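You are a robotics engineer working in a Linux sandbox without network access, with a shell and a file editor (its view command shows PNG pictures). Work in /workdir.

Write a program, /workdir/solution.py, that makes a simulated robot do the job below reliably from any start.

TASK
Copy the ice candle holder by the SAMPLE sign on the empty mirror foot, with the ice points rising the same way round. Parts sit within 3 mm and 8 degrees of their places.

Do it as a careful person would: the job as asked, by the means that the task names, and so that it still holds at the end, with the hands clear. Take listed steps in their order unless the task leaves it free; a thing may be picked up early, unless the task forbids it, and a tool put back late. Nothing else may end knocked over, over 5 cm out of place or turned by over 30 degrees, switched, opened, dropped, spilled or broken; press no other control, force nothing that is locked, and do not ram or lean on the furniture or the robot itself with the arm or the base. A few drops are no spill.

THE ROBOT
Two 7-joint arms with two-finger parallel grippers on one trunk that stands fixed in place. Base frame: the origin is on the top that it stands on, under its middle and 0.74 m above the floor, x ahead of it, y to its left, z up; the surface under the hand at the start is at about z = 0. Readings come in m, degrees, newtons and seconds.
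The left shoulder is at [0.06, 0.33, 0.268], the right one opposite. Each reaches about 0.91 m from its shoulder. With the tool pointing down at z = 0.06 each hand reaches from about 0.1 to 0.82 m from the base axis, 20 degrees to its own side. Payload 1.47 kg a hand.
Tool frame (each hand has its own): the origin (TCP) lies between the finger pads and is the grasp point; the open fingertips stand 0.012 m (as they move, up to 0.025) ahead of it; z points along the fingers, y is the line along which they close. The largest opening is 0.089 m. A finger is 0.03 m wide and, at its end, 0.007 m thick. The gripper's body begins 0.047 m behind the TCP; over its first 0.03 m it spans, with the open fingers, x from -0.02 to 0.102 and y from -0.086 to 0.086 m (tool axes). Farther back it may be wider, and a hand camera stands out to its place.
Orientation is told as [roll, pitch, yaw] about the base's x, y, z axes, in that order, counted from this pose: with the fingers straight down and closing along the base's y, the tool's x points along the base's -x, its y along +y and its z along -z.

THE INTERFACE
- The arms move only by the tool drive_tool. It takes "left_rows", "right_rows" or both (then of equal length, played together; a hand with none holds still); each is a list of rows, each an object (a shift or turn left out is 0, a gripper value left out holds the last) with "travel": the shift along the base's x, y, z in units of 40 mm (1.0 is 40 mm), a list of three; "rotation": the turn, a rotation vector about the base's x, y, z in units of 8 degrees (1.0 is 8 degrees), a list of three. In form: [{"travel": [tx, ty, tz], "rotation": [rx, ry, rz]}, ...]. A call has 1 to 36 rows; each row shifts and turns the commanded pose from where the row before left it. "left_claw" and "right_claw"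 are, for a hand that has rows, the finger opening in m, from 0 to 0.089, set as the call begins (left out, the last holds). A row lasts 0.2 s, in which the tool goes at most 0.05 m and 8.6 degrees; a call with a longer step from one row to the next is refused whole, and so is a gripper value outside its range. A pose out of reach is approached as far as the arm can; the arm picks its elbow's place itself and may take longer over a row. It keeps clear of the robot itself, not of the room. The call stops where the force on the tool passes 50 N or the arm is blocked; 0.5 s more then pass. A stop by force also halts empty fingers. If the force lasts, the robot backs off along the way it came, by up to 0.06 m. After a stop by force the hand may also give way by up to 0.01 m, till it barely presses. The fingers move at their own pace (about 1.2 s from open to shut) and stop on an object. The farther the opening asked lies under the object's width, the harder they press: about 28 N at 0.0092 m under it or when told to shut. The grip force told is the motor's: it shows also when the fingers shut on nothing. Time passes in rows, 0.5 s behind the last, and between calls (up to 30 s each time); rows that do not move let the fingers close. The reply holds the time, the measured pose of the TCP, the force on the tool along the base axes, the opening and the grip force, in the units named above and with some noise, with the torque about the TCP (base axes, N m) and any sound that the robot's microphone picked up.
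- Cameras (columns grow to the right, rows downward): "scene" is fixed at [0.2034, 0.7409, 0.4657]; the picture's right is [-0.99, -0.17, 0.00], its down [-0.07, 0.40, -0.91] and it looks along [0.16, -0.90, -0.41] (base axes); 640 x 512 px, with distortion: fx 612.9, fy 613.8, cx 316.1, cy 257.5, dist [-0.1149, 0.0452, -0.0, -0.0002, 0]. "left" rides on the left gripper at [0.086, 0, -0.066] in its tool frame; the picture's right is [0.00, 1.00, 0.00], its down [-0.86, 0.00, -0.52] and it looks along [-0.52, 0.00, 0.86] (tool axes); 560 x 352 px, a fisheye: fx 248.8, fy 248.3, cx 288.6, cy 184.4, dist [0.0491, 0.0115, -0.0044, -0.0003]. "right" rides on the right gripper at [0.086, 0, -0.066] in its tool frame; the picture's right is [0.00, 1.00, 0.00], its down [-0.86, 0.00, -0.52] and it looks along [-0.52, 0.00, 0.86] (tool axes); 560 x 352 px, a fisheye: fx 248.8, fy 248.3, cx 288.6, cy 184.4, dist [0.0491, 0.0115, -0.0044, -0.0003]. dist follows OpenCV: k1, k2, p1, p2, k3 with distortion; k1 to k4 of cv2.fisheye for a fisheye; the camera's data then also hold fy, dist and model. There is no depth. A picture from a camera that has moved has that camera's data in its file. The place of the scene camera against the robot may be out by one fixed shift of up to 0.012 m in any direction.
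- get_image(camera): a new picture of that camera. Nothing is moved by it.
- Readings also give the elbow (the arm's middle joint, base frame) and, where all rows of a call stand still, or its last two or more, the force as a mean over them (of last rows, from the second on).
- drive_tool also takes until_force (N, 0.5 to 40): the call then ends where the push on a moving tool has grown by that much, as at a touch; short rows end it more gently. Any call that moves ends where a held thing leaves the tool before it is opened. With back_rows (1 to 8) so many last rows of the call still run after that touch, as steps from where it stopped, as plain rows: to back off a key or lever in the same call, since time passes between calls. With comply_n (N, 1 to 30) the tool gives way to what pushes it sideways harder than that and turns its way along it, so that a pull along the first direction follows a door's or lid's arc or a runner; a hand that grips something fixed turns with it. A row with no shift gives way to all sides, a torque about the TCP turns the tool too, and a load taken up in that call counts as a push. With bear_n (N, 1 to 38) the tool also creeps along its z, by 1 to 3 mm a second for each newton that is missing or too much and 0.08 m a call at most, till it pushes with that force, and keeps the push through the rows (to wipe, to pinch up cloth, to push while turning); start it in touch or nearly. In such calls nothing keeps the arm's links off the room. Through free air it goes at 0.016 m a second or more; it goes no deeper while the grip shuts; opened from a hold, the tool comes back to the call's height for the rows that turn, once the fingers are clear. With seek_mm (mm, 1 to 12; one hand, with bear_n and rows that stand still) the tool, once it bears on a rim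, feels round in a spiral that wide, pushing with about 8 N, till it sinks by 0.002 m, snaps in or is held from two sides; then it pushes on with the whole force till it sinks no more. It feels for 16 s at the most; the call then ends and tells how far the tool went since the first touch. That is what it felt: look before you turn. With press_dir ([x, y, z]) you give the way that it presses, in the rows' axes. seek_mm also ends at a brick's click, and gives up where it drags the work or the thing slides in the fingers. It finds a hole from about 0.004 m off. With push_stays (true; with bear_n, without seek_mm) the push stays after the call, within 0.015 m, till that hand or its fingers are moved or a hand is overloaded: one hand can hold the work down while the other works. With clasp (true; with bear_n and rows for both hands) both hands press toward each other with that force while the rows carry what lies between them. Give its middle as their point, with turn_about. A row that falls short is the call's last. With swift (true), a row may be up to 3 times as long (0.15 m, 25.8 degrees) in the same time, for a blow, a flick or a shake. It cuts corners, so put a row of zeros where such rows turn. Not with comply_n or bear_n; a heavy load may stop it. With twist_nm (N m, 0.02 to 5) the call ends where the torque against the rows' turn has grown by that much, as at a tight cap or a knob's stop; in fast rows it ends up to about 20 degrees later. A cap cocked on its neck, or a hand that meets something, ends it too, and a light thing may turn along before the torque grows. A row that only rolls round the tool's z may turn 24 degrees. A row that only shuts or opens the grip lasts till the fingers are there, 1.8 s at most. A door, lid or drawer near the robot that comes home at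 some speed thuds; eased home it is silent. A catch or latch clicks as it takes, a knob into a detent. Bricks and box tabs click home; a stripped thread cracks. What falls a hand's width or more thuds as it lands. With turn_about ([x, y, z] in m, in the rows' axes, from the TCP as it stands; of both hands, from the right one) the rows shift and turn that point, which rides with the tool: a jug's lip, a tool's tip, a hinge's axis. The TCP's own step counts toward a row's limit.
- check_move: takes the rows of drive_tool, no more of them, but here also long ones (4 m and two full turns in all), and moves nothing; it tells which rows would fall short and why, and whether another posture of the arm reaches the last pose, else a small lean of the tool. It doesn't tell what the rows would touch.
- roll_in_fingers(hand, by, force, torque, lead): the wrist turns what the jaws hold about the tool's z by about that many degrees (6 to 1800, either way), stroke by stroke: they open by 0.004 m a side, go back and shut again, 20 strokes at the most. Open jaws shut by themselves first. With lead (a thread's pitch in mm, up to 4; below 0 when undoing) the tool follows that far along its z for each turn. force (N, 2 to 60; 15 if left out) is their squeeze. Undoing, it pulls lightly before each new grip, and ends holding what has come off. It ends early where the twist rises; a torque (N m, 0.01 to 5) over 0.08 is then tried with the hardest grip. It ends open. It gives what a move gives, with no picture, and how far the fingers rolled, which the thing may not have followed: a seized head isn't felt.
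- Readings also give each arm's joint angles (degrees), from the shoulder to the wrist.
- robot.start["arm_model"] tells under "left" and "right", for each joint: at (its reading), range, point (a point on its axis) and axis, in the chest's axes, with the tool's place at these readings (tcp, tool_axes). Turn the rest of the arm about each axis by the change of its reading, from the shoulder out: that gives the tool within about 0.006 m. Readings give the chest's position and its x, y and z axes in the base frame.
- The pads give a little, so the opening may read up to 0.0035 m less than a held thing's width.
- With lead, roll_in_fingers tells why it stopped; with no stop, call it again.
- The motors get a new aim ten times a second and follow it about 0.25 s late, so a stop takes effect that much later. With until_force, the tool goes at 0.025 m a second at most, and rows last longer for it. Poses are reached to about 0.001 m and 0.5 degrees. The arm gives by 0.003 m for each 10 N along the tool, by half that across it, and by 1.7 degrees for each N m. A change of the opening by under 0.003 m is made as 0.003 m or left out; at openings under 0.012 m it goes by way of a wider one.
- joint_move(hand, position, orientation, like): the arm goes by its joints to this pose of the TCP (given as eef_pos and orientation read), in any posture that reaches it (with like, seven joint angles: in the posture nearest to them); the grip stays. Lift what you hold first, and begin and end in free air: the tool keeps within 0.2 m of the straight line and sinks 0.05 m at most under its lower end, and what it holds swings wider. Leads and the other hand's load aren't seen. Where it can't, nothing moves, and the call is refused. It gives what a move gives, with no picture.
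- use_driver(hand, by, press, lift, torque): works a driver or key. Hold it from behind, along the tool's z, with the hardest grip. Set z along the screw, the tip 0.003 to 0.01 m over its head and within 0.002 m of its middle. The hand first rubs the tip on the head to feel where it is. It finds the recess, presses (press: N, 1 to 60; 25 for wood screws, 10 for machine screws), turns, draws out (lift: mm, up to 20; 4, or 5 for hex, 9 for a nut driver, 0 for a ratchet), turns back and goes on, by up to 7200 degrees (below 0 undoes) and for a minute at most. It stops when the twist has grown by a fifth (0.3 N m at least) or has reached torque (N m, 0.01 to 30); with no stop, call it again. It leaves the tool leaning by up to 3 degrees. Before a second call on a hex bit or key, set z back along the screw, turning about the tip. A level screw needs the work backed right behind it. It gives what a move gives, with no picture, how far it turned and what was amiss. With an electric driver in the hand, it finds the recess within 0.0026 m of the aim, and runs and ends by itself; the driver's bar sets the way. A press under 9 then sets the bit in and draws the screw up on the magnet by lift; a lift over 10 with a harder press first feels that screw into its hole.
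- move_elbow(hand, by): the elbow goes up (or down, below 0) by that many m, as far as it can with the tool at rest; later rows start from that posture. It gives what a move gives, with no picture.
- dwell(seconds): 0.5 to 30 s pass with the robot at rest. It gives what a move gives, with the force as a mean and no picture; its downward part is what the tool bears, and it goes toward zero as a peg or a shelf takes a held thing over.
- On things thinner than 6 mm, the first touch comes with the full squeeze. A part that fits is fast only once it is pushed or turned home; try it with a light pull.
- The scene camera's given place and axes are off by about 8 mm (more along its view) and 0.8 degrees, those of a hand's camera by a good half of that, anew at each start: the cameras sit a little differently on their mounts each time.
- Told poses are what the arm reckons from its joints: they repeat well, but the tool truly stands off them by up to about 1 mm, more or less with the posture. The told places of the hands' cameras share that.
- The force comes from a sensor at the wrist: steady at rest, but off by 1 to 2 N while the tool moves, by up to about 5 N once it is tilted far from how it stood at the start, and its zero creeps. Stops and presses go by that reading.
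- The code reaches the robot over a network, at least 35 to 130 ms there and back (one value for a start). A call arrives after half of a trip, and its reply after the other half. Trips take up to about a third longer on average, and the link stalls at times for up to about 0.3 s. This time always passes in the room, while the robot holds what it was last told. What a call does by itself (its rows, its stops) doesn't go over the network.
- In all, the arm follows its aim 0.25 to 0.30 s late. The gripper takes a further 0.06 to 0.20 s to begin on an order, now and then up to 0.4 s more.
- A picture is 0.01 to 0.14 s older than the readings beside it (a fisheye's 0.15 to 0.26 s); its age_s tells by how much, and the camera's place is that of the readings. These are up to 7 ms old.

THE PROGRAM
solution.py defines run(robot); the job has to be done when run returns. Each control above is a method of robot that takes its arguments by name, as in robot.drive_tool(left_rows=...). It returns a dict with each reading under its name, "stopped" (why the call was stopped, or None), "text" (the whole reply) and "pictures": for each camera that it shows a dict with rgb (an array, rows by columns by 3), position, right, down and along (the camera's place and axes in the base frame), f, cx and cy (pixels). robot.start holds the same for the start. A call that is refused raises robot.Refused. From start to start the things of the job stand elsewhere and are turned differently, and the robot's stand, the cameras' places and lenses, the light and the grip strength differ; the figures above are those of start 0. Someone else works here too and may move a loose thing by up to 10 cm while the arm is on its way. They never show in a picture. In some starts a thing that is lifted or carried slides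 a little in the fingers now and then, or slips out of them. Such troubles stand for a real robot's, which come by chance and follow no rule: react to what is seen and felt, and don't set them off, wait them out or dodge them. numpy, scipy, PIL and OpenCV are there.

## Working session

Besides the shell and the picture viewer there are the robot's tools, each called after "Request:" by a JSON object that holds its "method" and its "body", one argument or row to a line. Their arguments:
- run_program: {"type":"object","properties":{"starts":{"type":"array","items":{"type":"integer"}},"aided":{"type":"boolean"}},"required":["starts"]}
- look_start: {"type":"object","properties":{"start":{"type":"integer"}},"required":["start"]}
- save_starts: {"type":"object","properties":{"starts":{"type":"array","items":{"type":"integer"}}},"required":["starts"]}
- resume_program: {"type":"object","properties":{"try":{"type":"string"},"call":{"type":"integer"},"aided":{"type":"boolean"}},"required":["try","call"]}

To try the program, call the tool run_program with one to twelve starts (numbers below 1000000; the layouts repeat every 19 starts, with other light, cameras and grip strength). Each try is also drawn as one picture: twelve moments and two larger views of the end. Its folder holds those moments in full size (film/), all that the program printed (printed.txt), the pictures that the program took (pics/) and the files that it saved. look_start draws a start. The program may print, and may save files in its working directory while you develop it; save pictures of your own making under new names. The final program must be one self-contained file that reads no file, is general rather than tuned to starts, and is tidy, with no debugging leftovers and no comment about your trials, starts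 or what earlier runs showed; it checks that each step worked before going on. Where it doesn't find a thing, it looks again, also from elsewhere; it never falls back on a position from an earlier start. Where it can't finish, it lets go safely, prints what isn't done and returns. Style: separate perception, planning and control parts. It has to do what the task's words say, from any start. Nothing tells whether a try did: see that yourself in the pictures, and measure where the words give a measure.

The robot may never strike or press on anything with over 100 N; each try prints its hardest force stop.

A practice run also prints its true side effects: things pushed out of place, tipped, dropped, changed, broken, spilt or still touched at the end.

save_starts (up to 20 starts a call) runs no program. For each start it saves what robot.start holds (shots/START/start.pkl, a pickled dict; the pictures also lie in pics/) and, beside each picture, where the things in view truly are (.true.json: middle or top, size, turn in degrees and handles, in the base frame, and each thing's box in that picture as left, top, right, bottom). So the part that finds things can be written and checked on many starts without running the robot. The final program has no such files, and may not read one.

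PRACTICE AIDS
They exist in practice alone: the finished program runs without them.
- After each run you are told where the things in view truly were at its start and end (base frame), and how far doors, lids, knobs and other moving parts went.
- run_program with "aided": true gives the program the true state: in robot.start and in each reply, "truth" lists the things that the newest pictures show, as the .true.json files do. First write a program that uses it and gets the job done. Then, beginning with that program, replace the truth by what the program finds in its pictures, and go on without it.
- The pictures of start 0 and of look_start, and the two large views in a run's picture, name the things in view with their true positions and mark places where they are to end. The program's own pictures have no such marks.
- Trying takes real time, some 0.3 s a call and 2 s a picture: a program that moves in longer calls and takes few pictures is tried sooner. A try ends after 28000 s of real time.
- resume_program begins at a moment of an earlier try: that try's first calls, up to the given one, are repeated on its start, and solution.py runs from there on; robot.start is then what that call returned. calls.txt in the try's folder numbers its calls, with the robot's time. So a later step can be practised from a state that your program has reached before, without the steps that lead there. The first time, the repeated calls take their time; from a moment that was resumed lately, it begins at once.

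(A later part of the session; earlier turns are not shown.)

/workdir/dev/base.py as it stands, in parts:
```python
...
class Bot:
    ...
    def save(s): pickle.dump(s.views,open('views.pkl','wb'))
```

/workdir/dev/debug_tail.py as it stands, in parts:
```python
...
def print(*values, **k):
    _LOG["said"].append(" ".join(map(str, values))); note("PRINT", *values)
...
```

View /workdir/runs/042_start212/film.png

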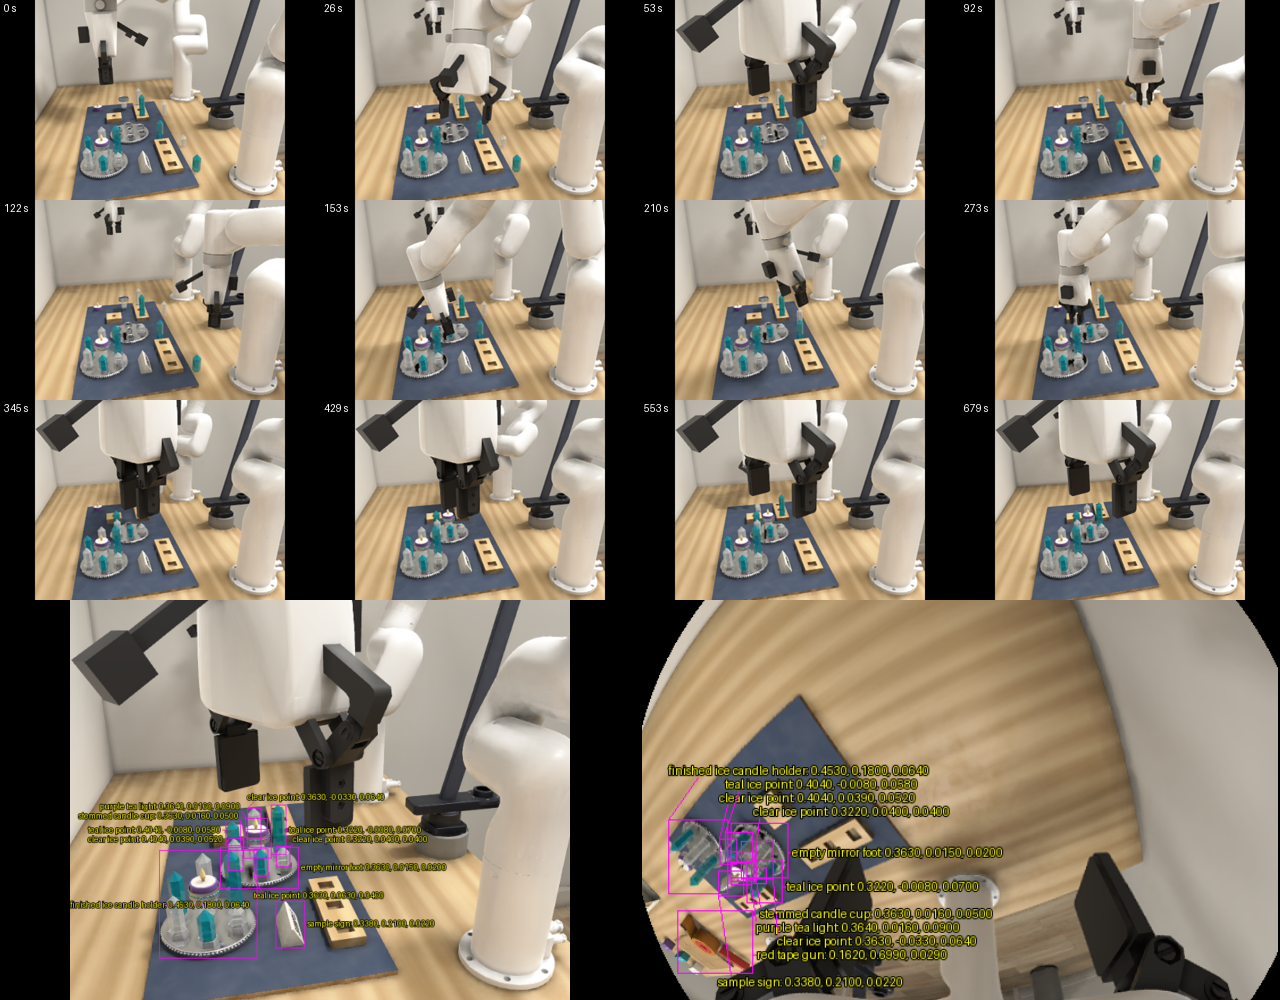

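View /workdir/runs/042_start214/film.png

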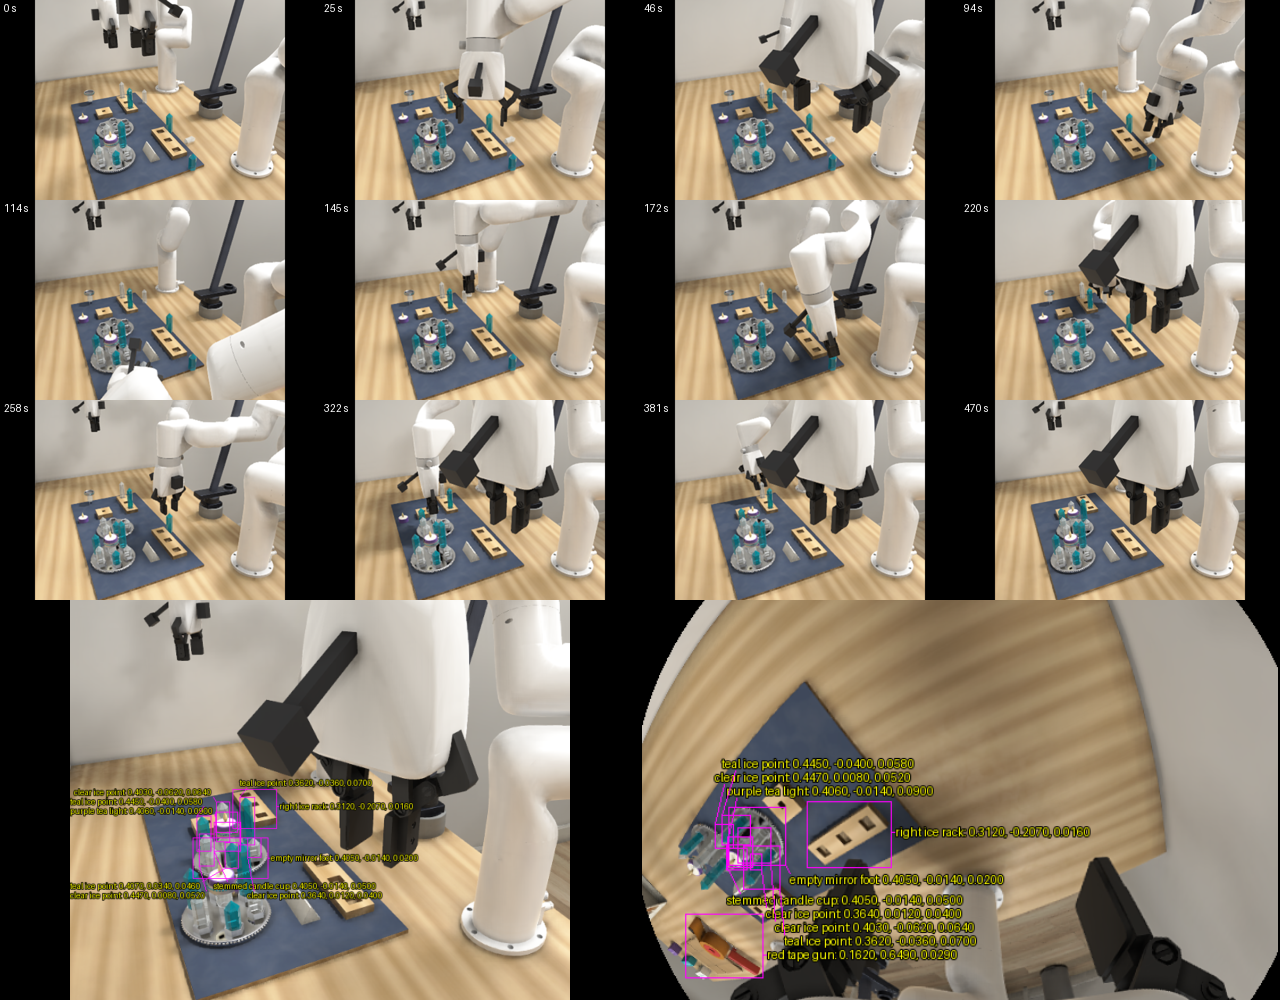

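```bash
cd /workdir; cat > /tmp/meas.py <<'E'
import numpy as np
D={
210:([.362,-.04,-91],[.362,-.04,.05],[.362,-.041,.09],[[.321,-.016,.04],[.362,.008,.046],[.403,-.017,.052],[.403,-.064,.058],[.361,-.088,.064],[.32,-.064,.07]],[-151,-91,150,89,-91,-92]),
211:([.325,-.096,-89],[.326,-.095,.05],[.326,-.095,.09],[[.283,-.072,.04],[.324,-.047,.046],[.366,-.071,.052],[.367,-.119,.058],[.326,-.143,.064],[.284,-.12,.07]],[-89,31,151,151,-150,-89]),
212:([.363,.015,-90],[.363,.016,.05],[.364,.016,.09],[[.322,.04,.04],[.363,.063,.046],[.404,.039,.052],[.404,-.008,.058],[.363,-.033,.064],[.322,-.008,.07]],[30,150,150,-150,90,-91]),
213:([.363,.013,-89],[.364,.013,.05],[.364,.014,.09],[[.321,.036,.04],[.362,.061,.046],[.405,.037,.052],[.405,-.01,.058],[.364,-.035,.064],[.322,-.011,.07]],[-29,-90,30,-30,-91,-90]),
214:([.405,-.014,87],[.405,-.014,.05],[.406,-.014,.09],[[.364,.012,.04],[.407,.034,.046],[.447,.008,.052],[.445,-.04,.058],[.403,-.062,.064],[.362,-.036,.07]],[147,87,87,-33,-94,-94]),
215:([.324,-.02,-89],[.324,-.02,.05],[.324,-.019,.09],[[.282,.004,.04],[.323,.028,.046],[.365,.004,.052],[.365,-.044,.058],[.324,-.068,.064],[.282,-.045,.07]],[-90,150,31,-150,-150,-90]),
216:([.364,.022,-90],[.364,.022,.05],[.365,.022,.09],[[.322,.046,.04],[.363,.07,.046],[.405,.046,.052],[.405,-.002,.058],[.364,-.026,.064],[.322,-.002,.07]],[30,90,30,90,-90,-91]),
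217:([.315,-.056,-91],[.315,-.056,.05],[.316,-.055,.09],[[.273,-.031,.04],[.316,-.007,.046],[.356,-.032,.052],[.356,-.08,.058],[.314,-.104,.064],[.272,-.079,.07]],[-91,-91,89,88,-152,-32]),
218:([.37,-.094,-90],[.37,-.094,.05],[.37,-.093,.09],[[.328,-.07,.04],[.369,-.046,.046],[.411,-.069,.052],[.411,-.117,.058],[.37,-.141,.064],[.328,-.118,.07]],[-29,150,90,-29,-90,-89]),
}
for s,(f,cup,li,P,T) in D.items():
    c=np.array(f[:2]); a=np.radians(f[2]+60*np.arange(6)); seats=c+.048*np.c_[np.cos(a),np.sin(a)]
    P=np.array(P); d=np.linalg.norm(P[:,None,:2]-seats[None],axis=2)
    k=d.argmin(1); e=d.min(1)*1e3
    tw=[abs((t-f[2]+30)%60-30) for t in T]
    print(s,'points max %.1f mm'%e.max(),'dz %.1f'%(np.abs(P[:,2]-(.04+.006*np.arange(6))).max()*1e3),'twist',max(tw),'steps',set((np.diff(k)%6).tolist()),'cup %.1f light %.1f'%(np.linalg.norm(cup[:2]-c)*1e3,np.linalg.norm(li[:2]-c)*1e3))
E
python3 /tmp/meas.py; ls runs/042_start212 runs/042_start212/film; ls runs/042_start212/pics | tail -12
```

```text
210 points max 1.0 mm dz 0.0 twist 1 steps {5} cup 0.0 light 1.0
211 points max 1.0 mm dz 0.0 twist 1 steps {5} cup 1.4 light 1.4
212 points max 1.2 mm dz 0.0 twist 1 steps {5} cup 1.0 light 1.4
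213 points max 1.1 mm dz 0.0 twist 2 steps {5} cup 1.0 light 1.4
214 points max 0.8 mm dz 0.0 twist 1 steps {5} cup 0.0 light 1.0
215 points max 1.2 mm dz 0.0 twist 1 steps {5} cup 0.0 light 1.0
216 points max 1.0 mm dz 0.0 twist 1 steps {5} cup 0.0 light 1.0
217 points max 1.2 mm dz 0.0 twist 1 steps {5} cup 0.0 light 1.4
218 points max 1.2 mm dz 0.0 twist 1 steps {5} cup 0.0 light 1.0
runs/042_start212:
calls.txt
film
film.png
pics
printed.txt
solution.py

runs/042_start212/film:
00_0s.png
01_26s.png
02_53s.png
03_92s.png
04_122s.png
05_153s.png
06_210s.png
07_273s.png
08_345s.png
09_429s.png
10_553s.png
11_679s.png
429_right.json
429_right.png
432_right.json
432_right.png
438_right.json
438_right.png
440_right.json
440_right.png
442_right.json
442_right.png
444_right.json
444_right.png
```

```bash
cd /workdir; cat > /tmp/ends.py <<'E'
import glob
from PIL import Image, ImageDraw
S=list(range(210,219))
W=Image.new('RGB',(3*520,3*520))
for i,s in enumerate(S):
    f=sorted(glob.glob(f'runs/042_start{s}/film/*.png'))[-1]
    im=Image.open(f).convert('RGB')
    w,h=im.size
    k=w/640
    c=im.crop((int(80*k),int(210*k),int(380*k),int(510*k))).resize((520,520),Image.LANCZOS)
    ImageDraw.Draw(c).text((5,5),str(s),fill=(255,0,0))
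    W.paste(c,((i%3)*520,(i//3)*520))
W.save('/tmp/ends_042.png')
E
python3 /tmp/ends.py
```

```text
(no output)
```

View /tmp/ends_042.png

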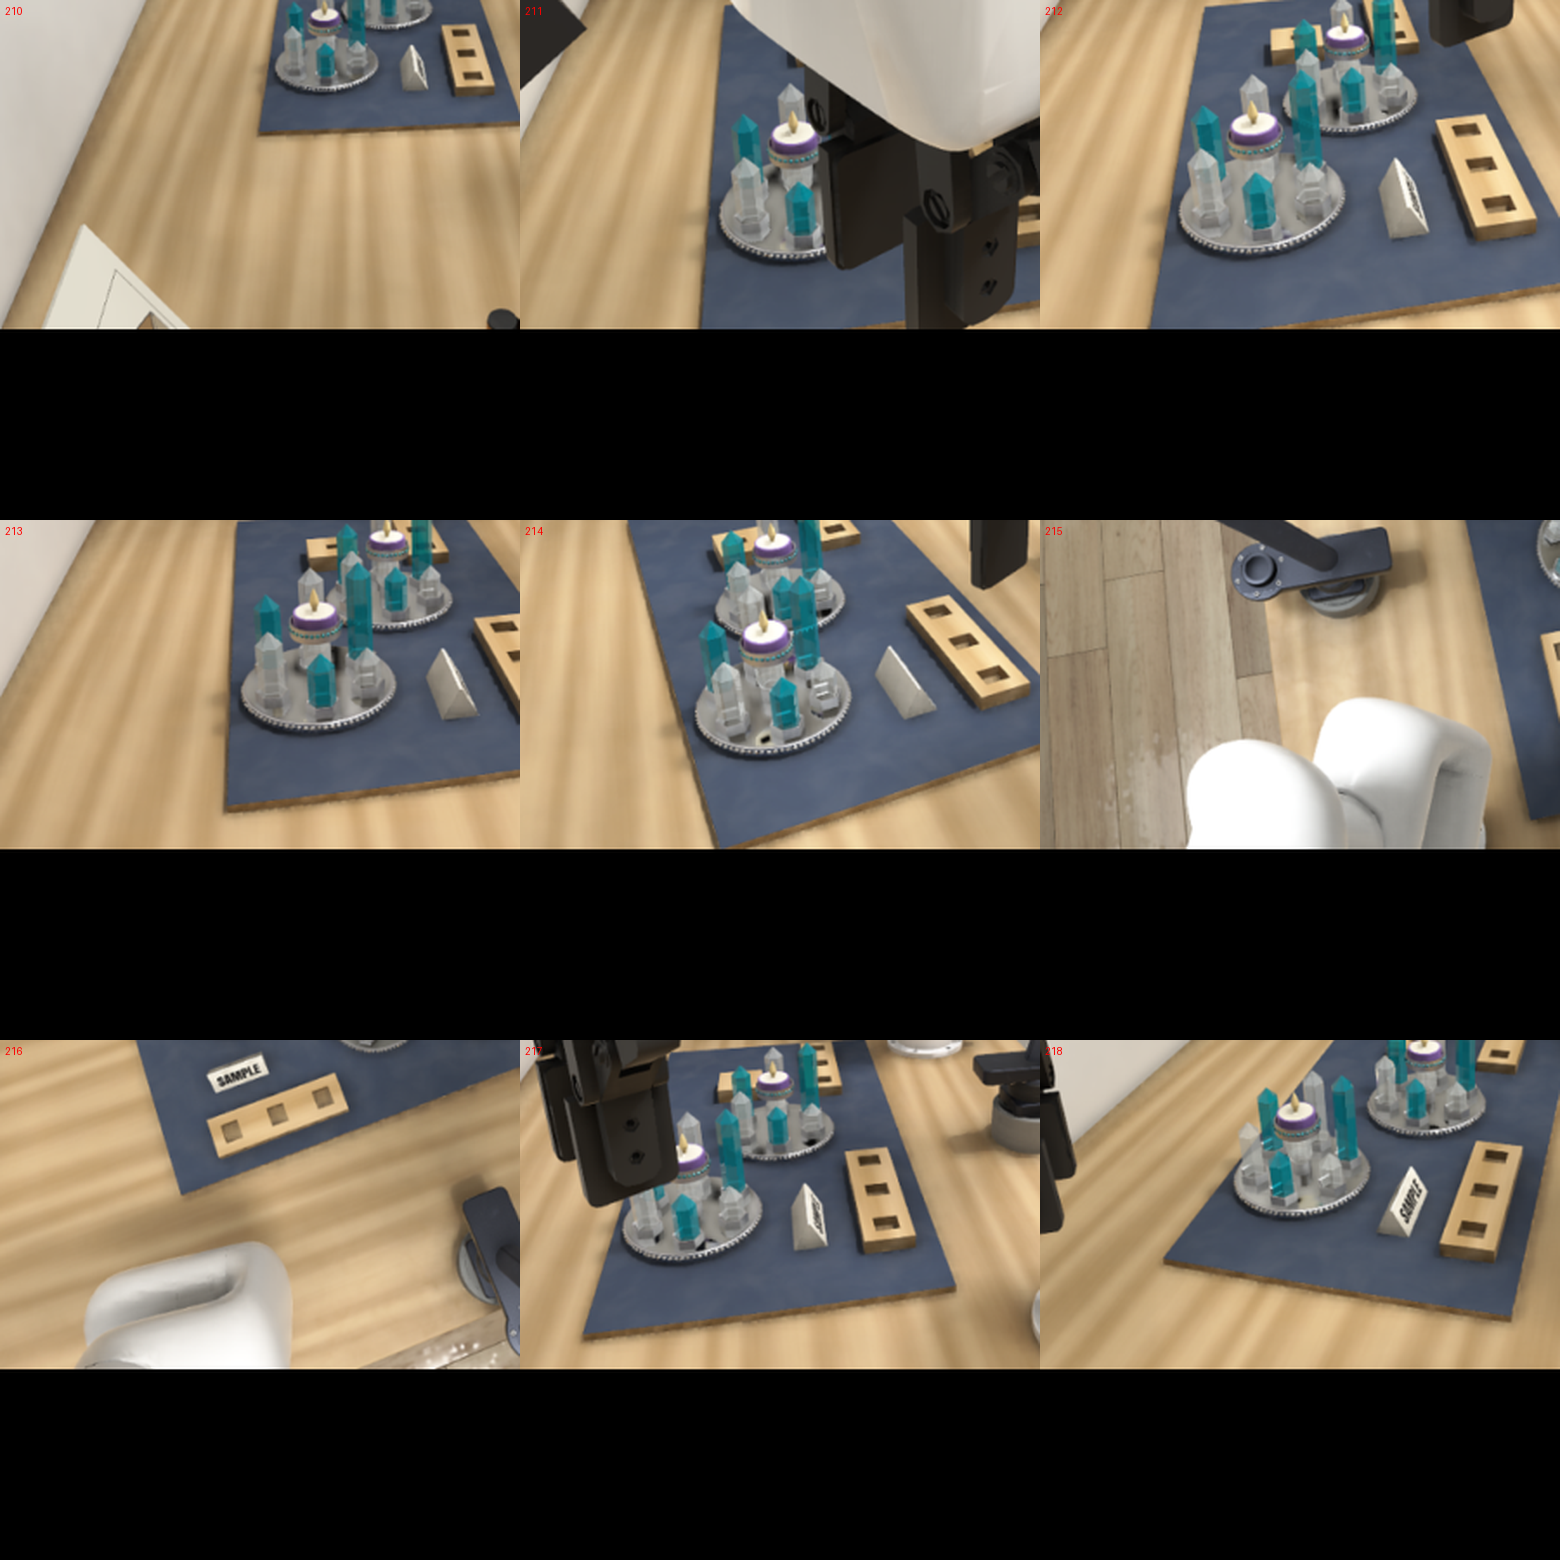

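```bash
cd /workdir; cat > /tmp/ends2.py <<'E'
import glob
from PIL import Image, ImageDraw
S=[210,211,215,216]
W=Image.new('RGB',(1400,4*440))
for i,s in enumerate(S):
    f=sorted(glob.glob(f'runs/042_start{s}/film/*.png'))[-1]
    g=sorted(glob.glob(f'runs/042_start{s}/pics/*.png'))[-1]
    a=Image.open(f).convert('RGB').resize((700,440),Image.LANCZOS)
    b=Image.open(g).convert('RGB').resize((700,440),Image.LANCZOS)
    ImageDraw.Draw(a).text((5,5),str(s),fill=(255,0,0))
    W.paste(a,(0,i*440)); W.paste(b,(700,i*440))
W.save('/tmp/ends_042b.png')
E
python3 /tmp/ends2.py; cmp solution.py runs/042_start218/solution.py && echo "solution.py is the tested file"
```

```text
solution.py is the tested file
```

View /tmp/ends_042b.png

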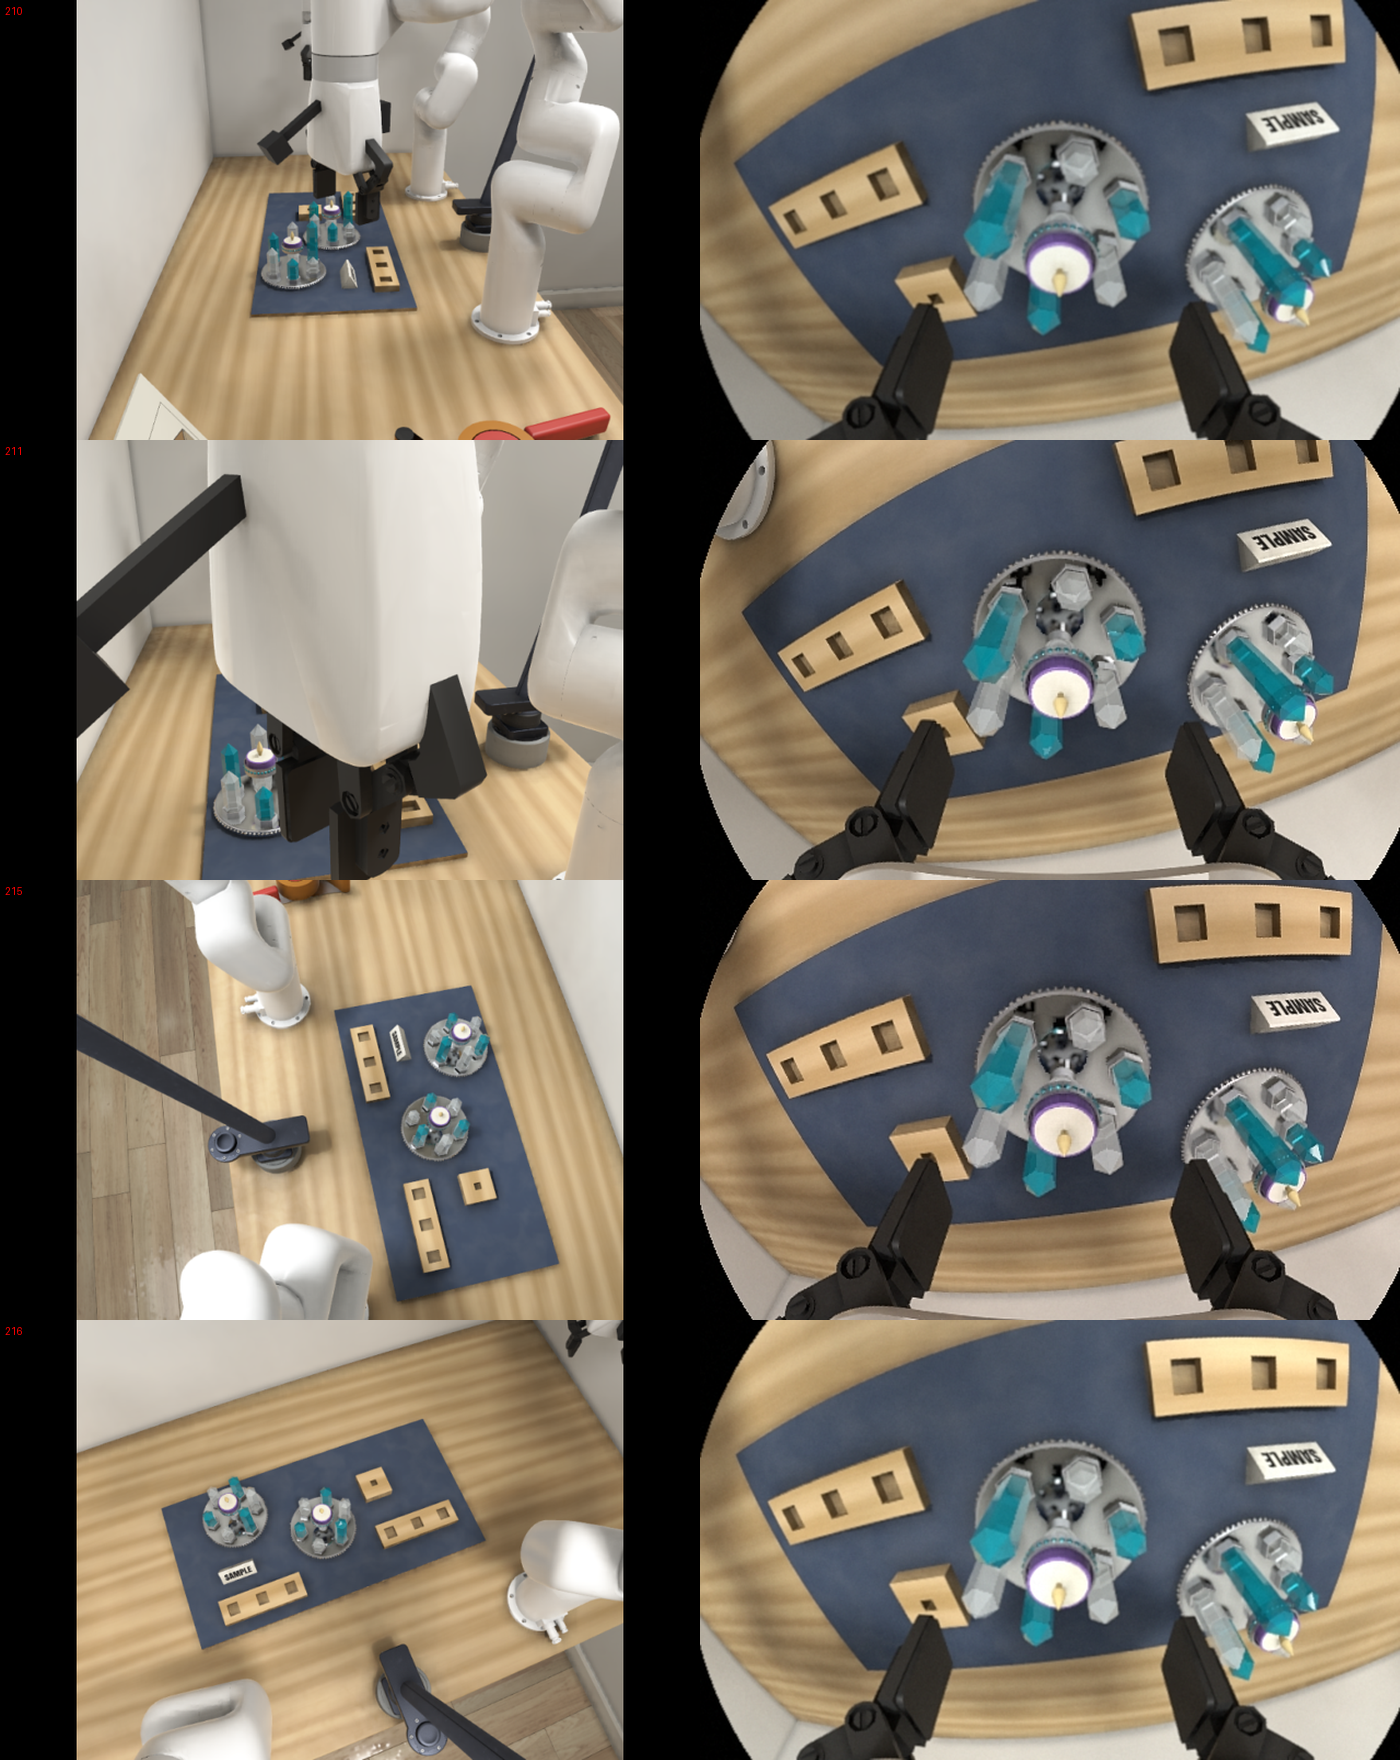

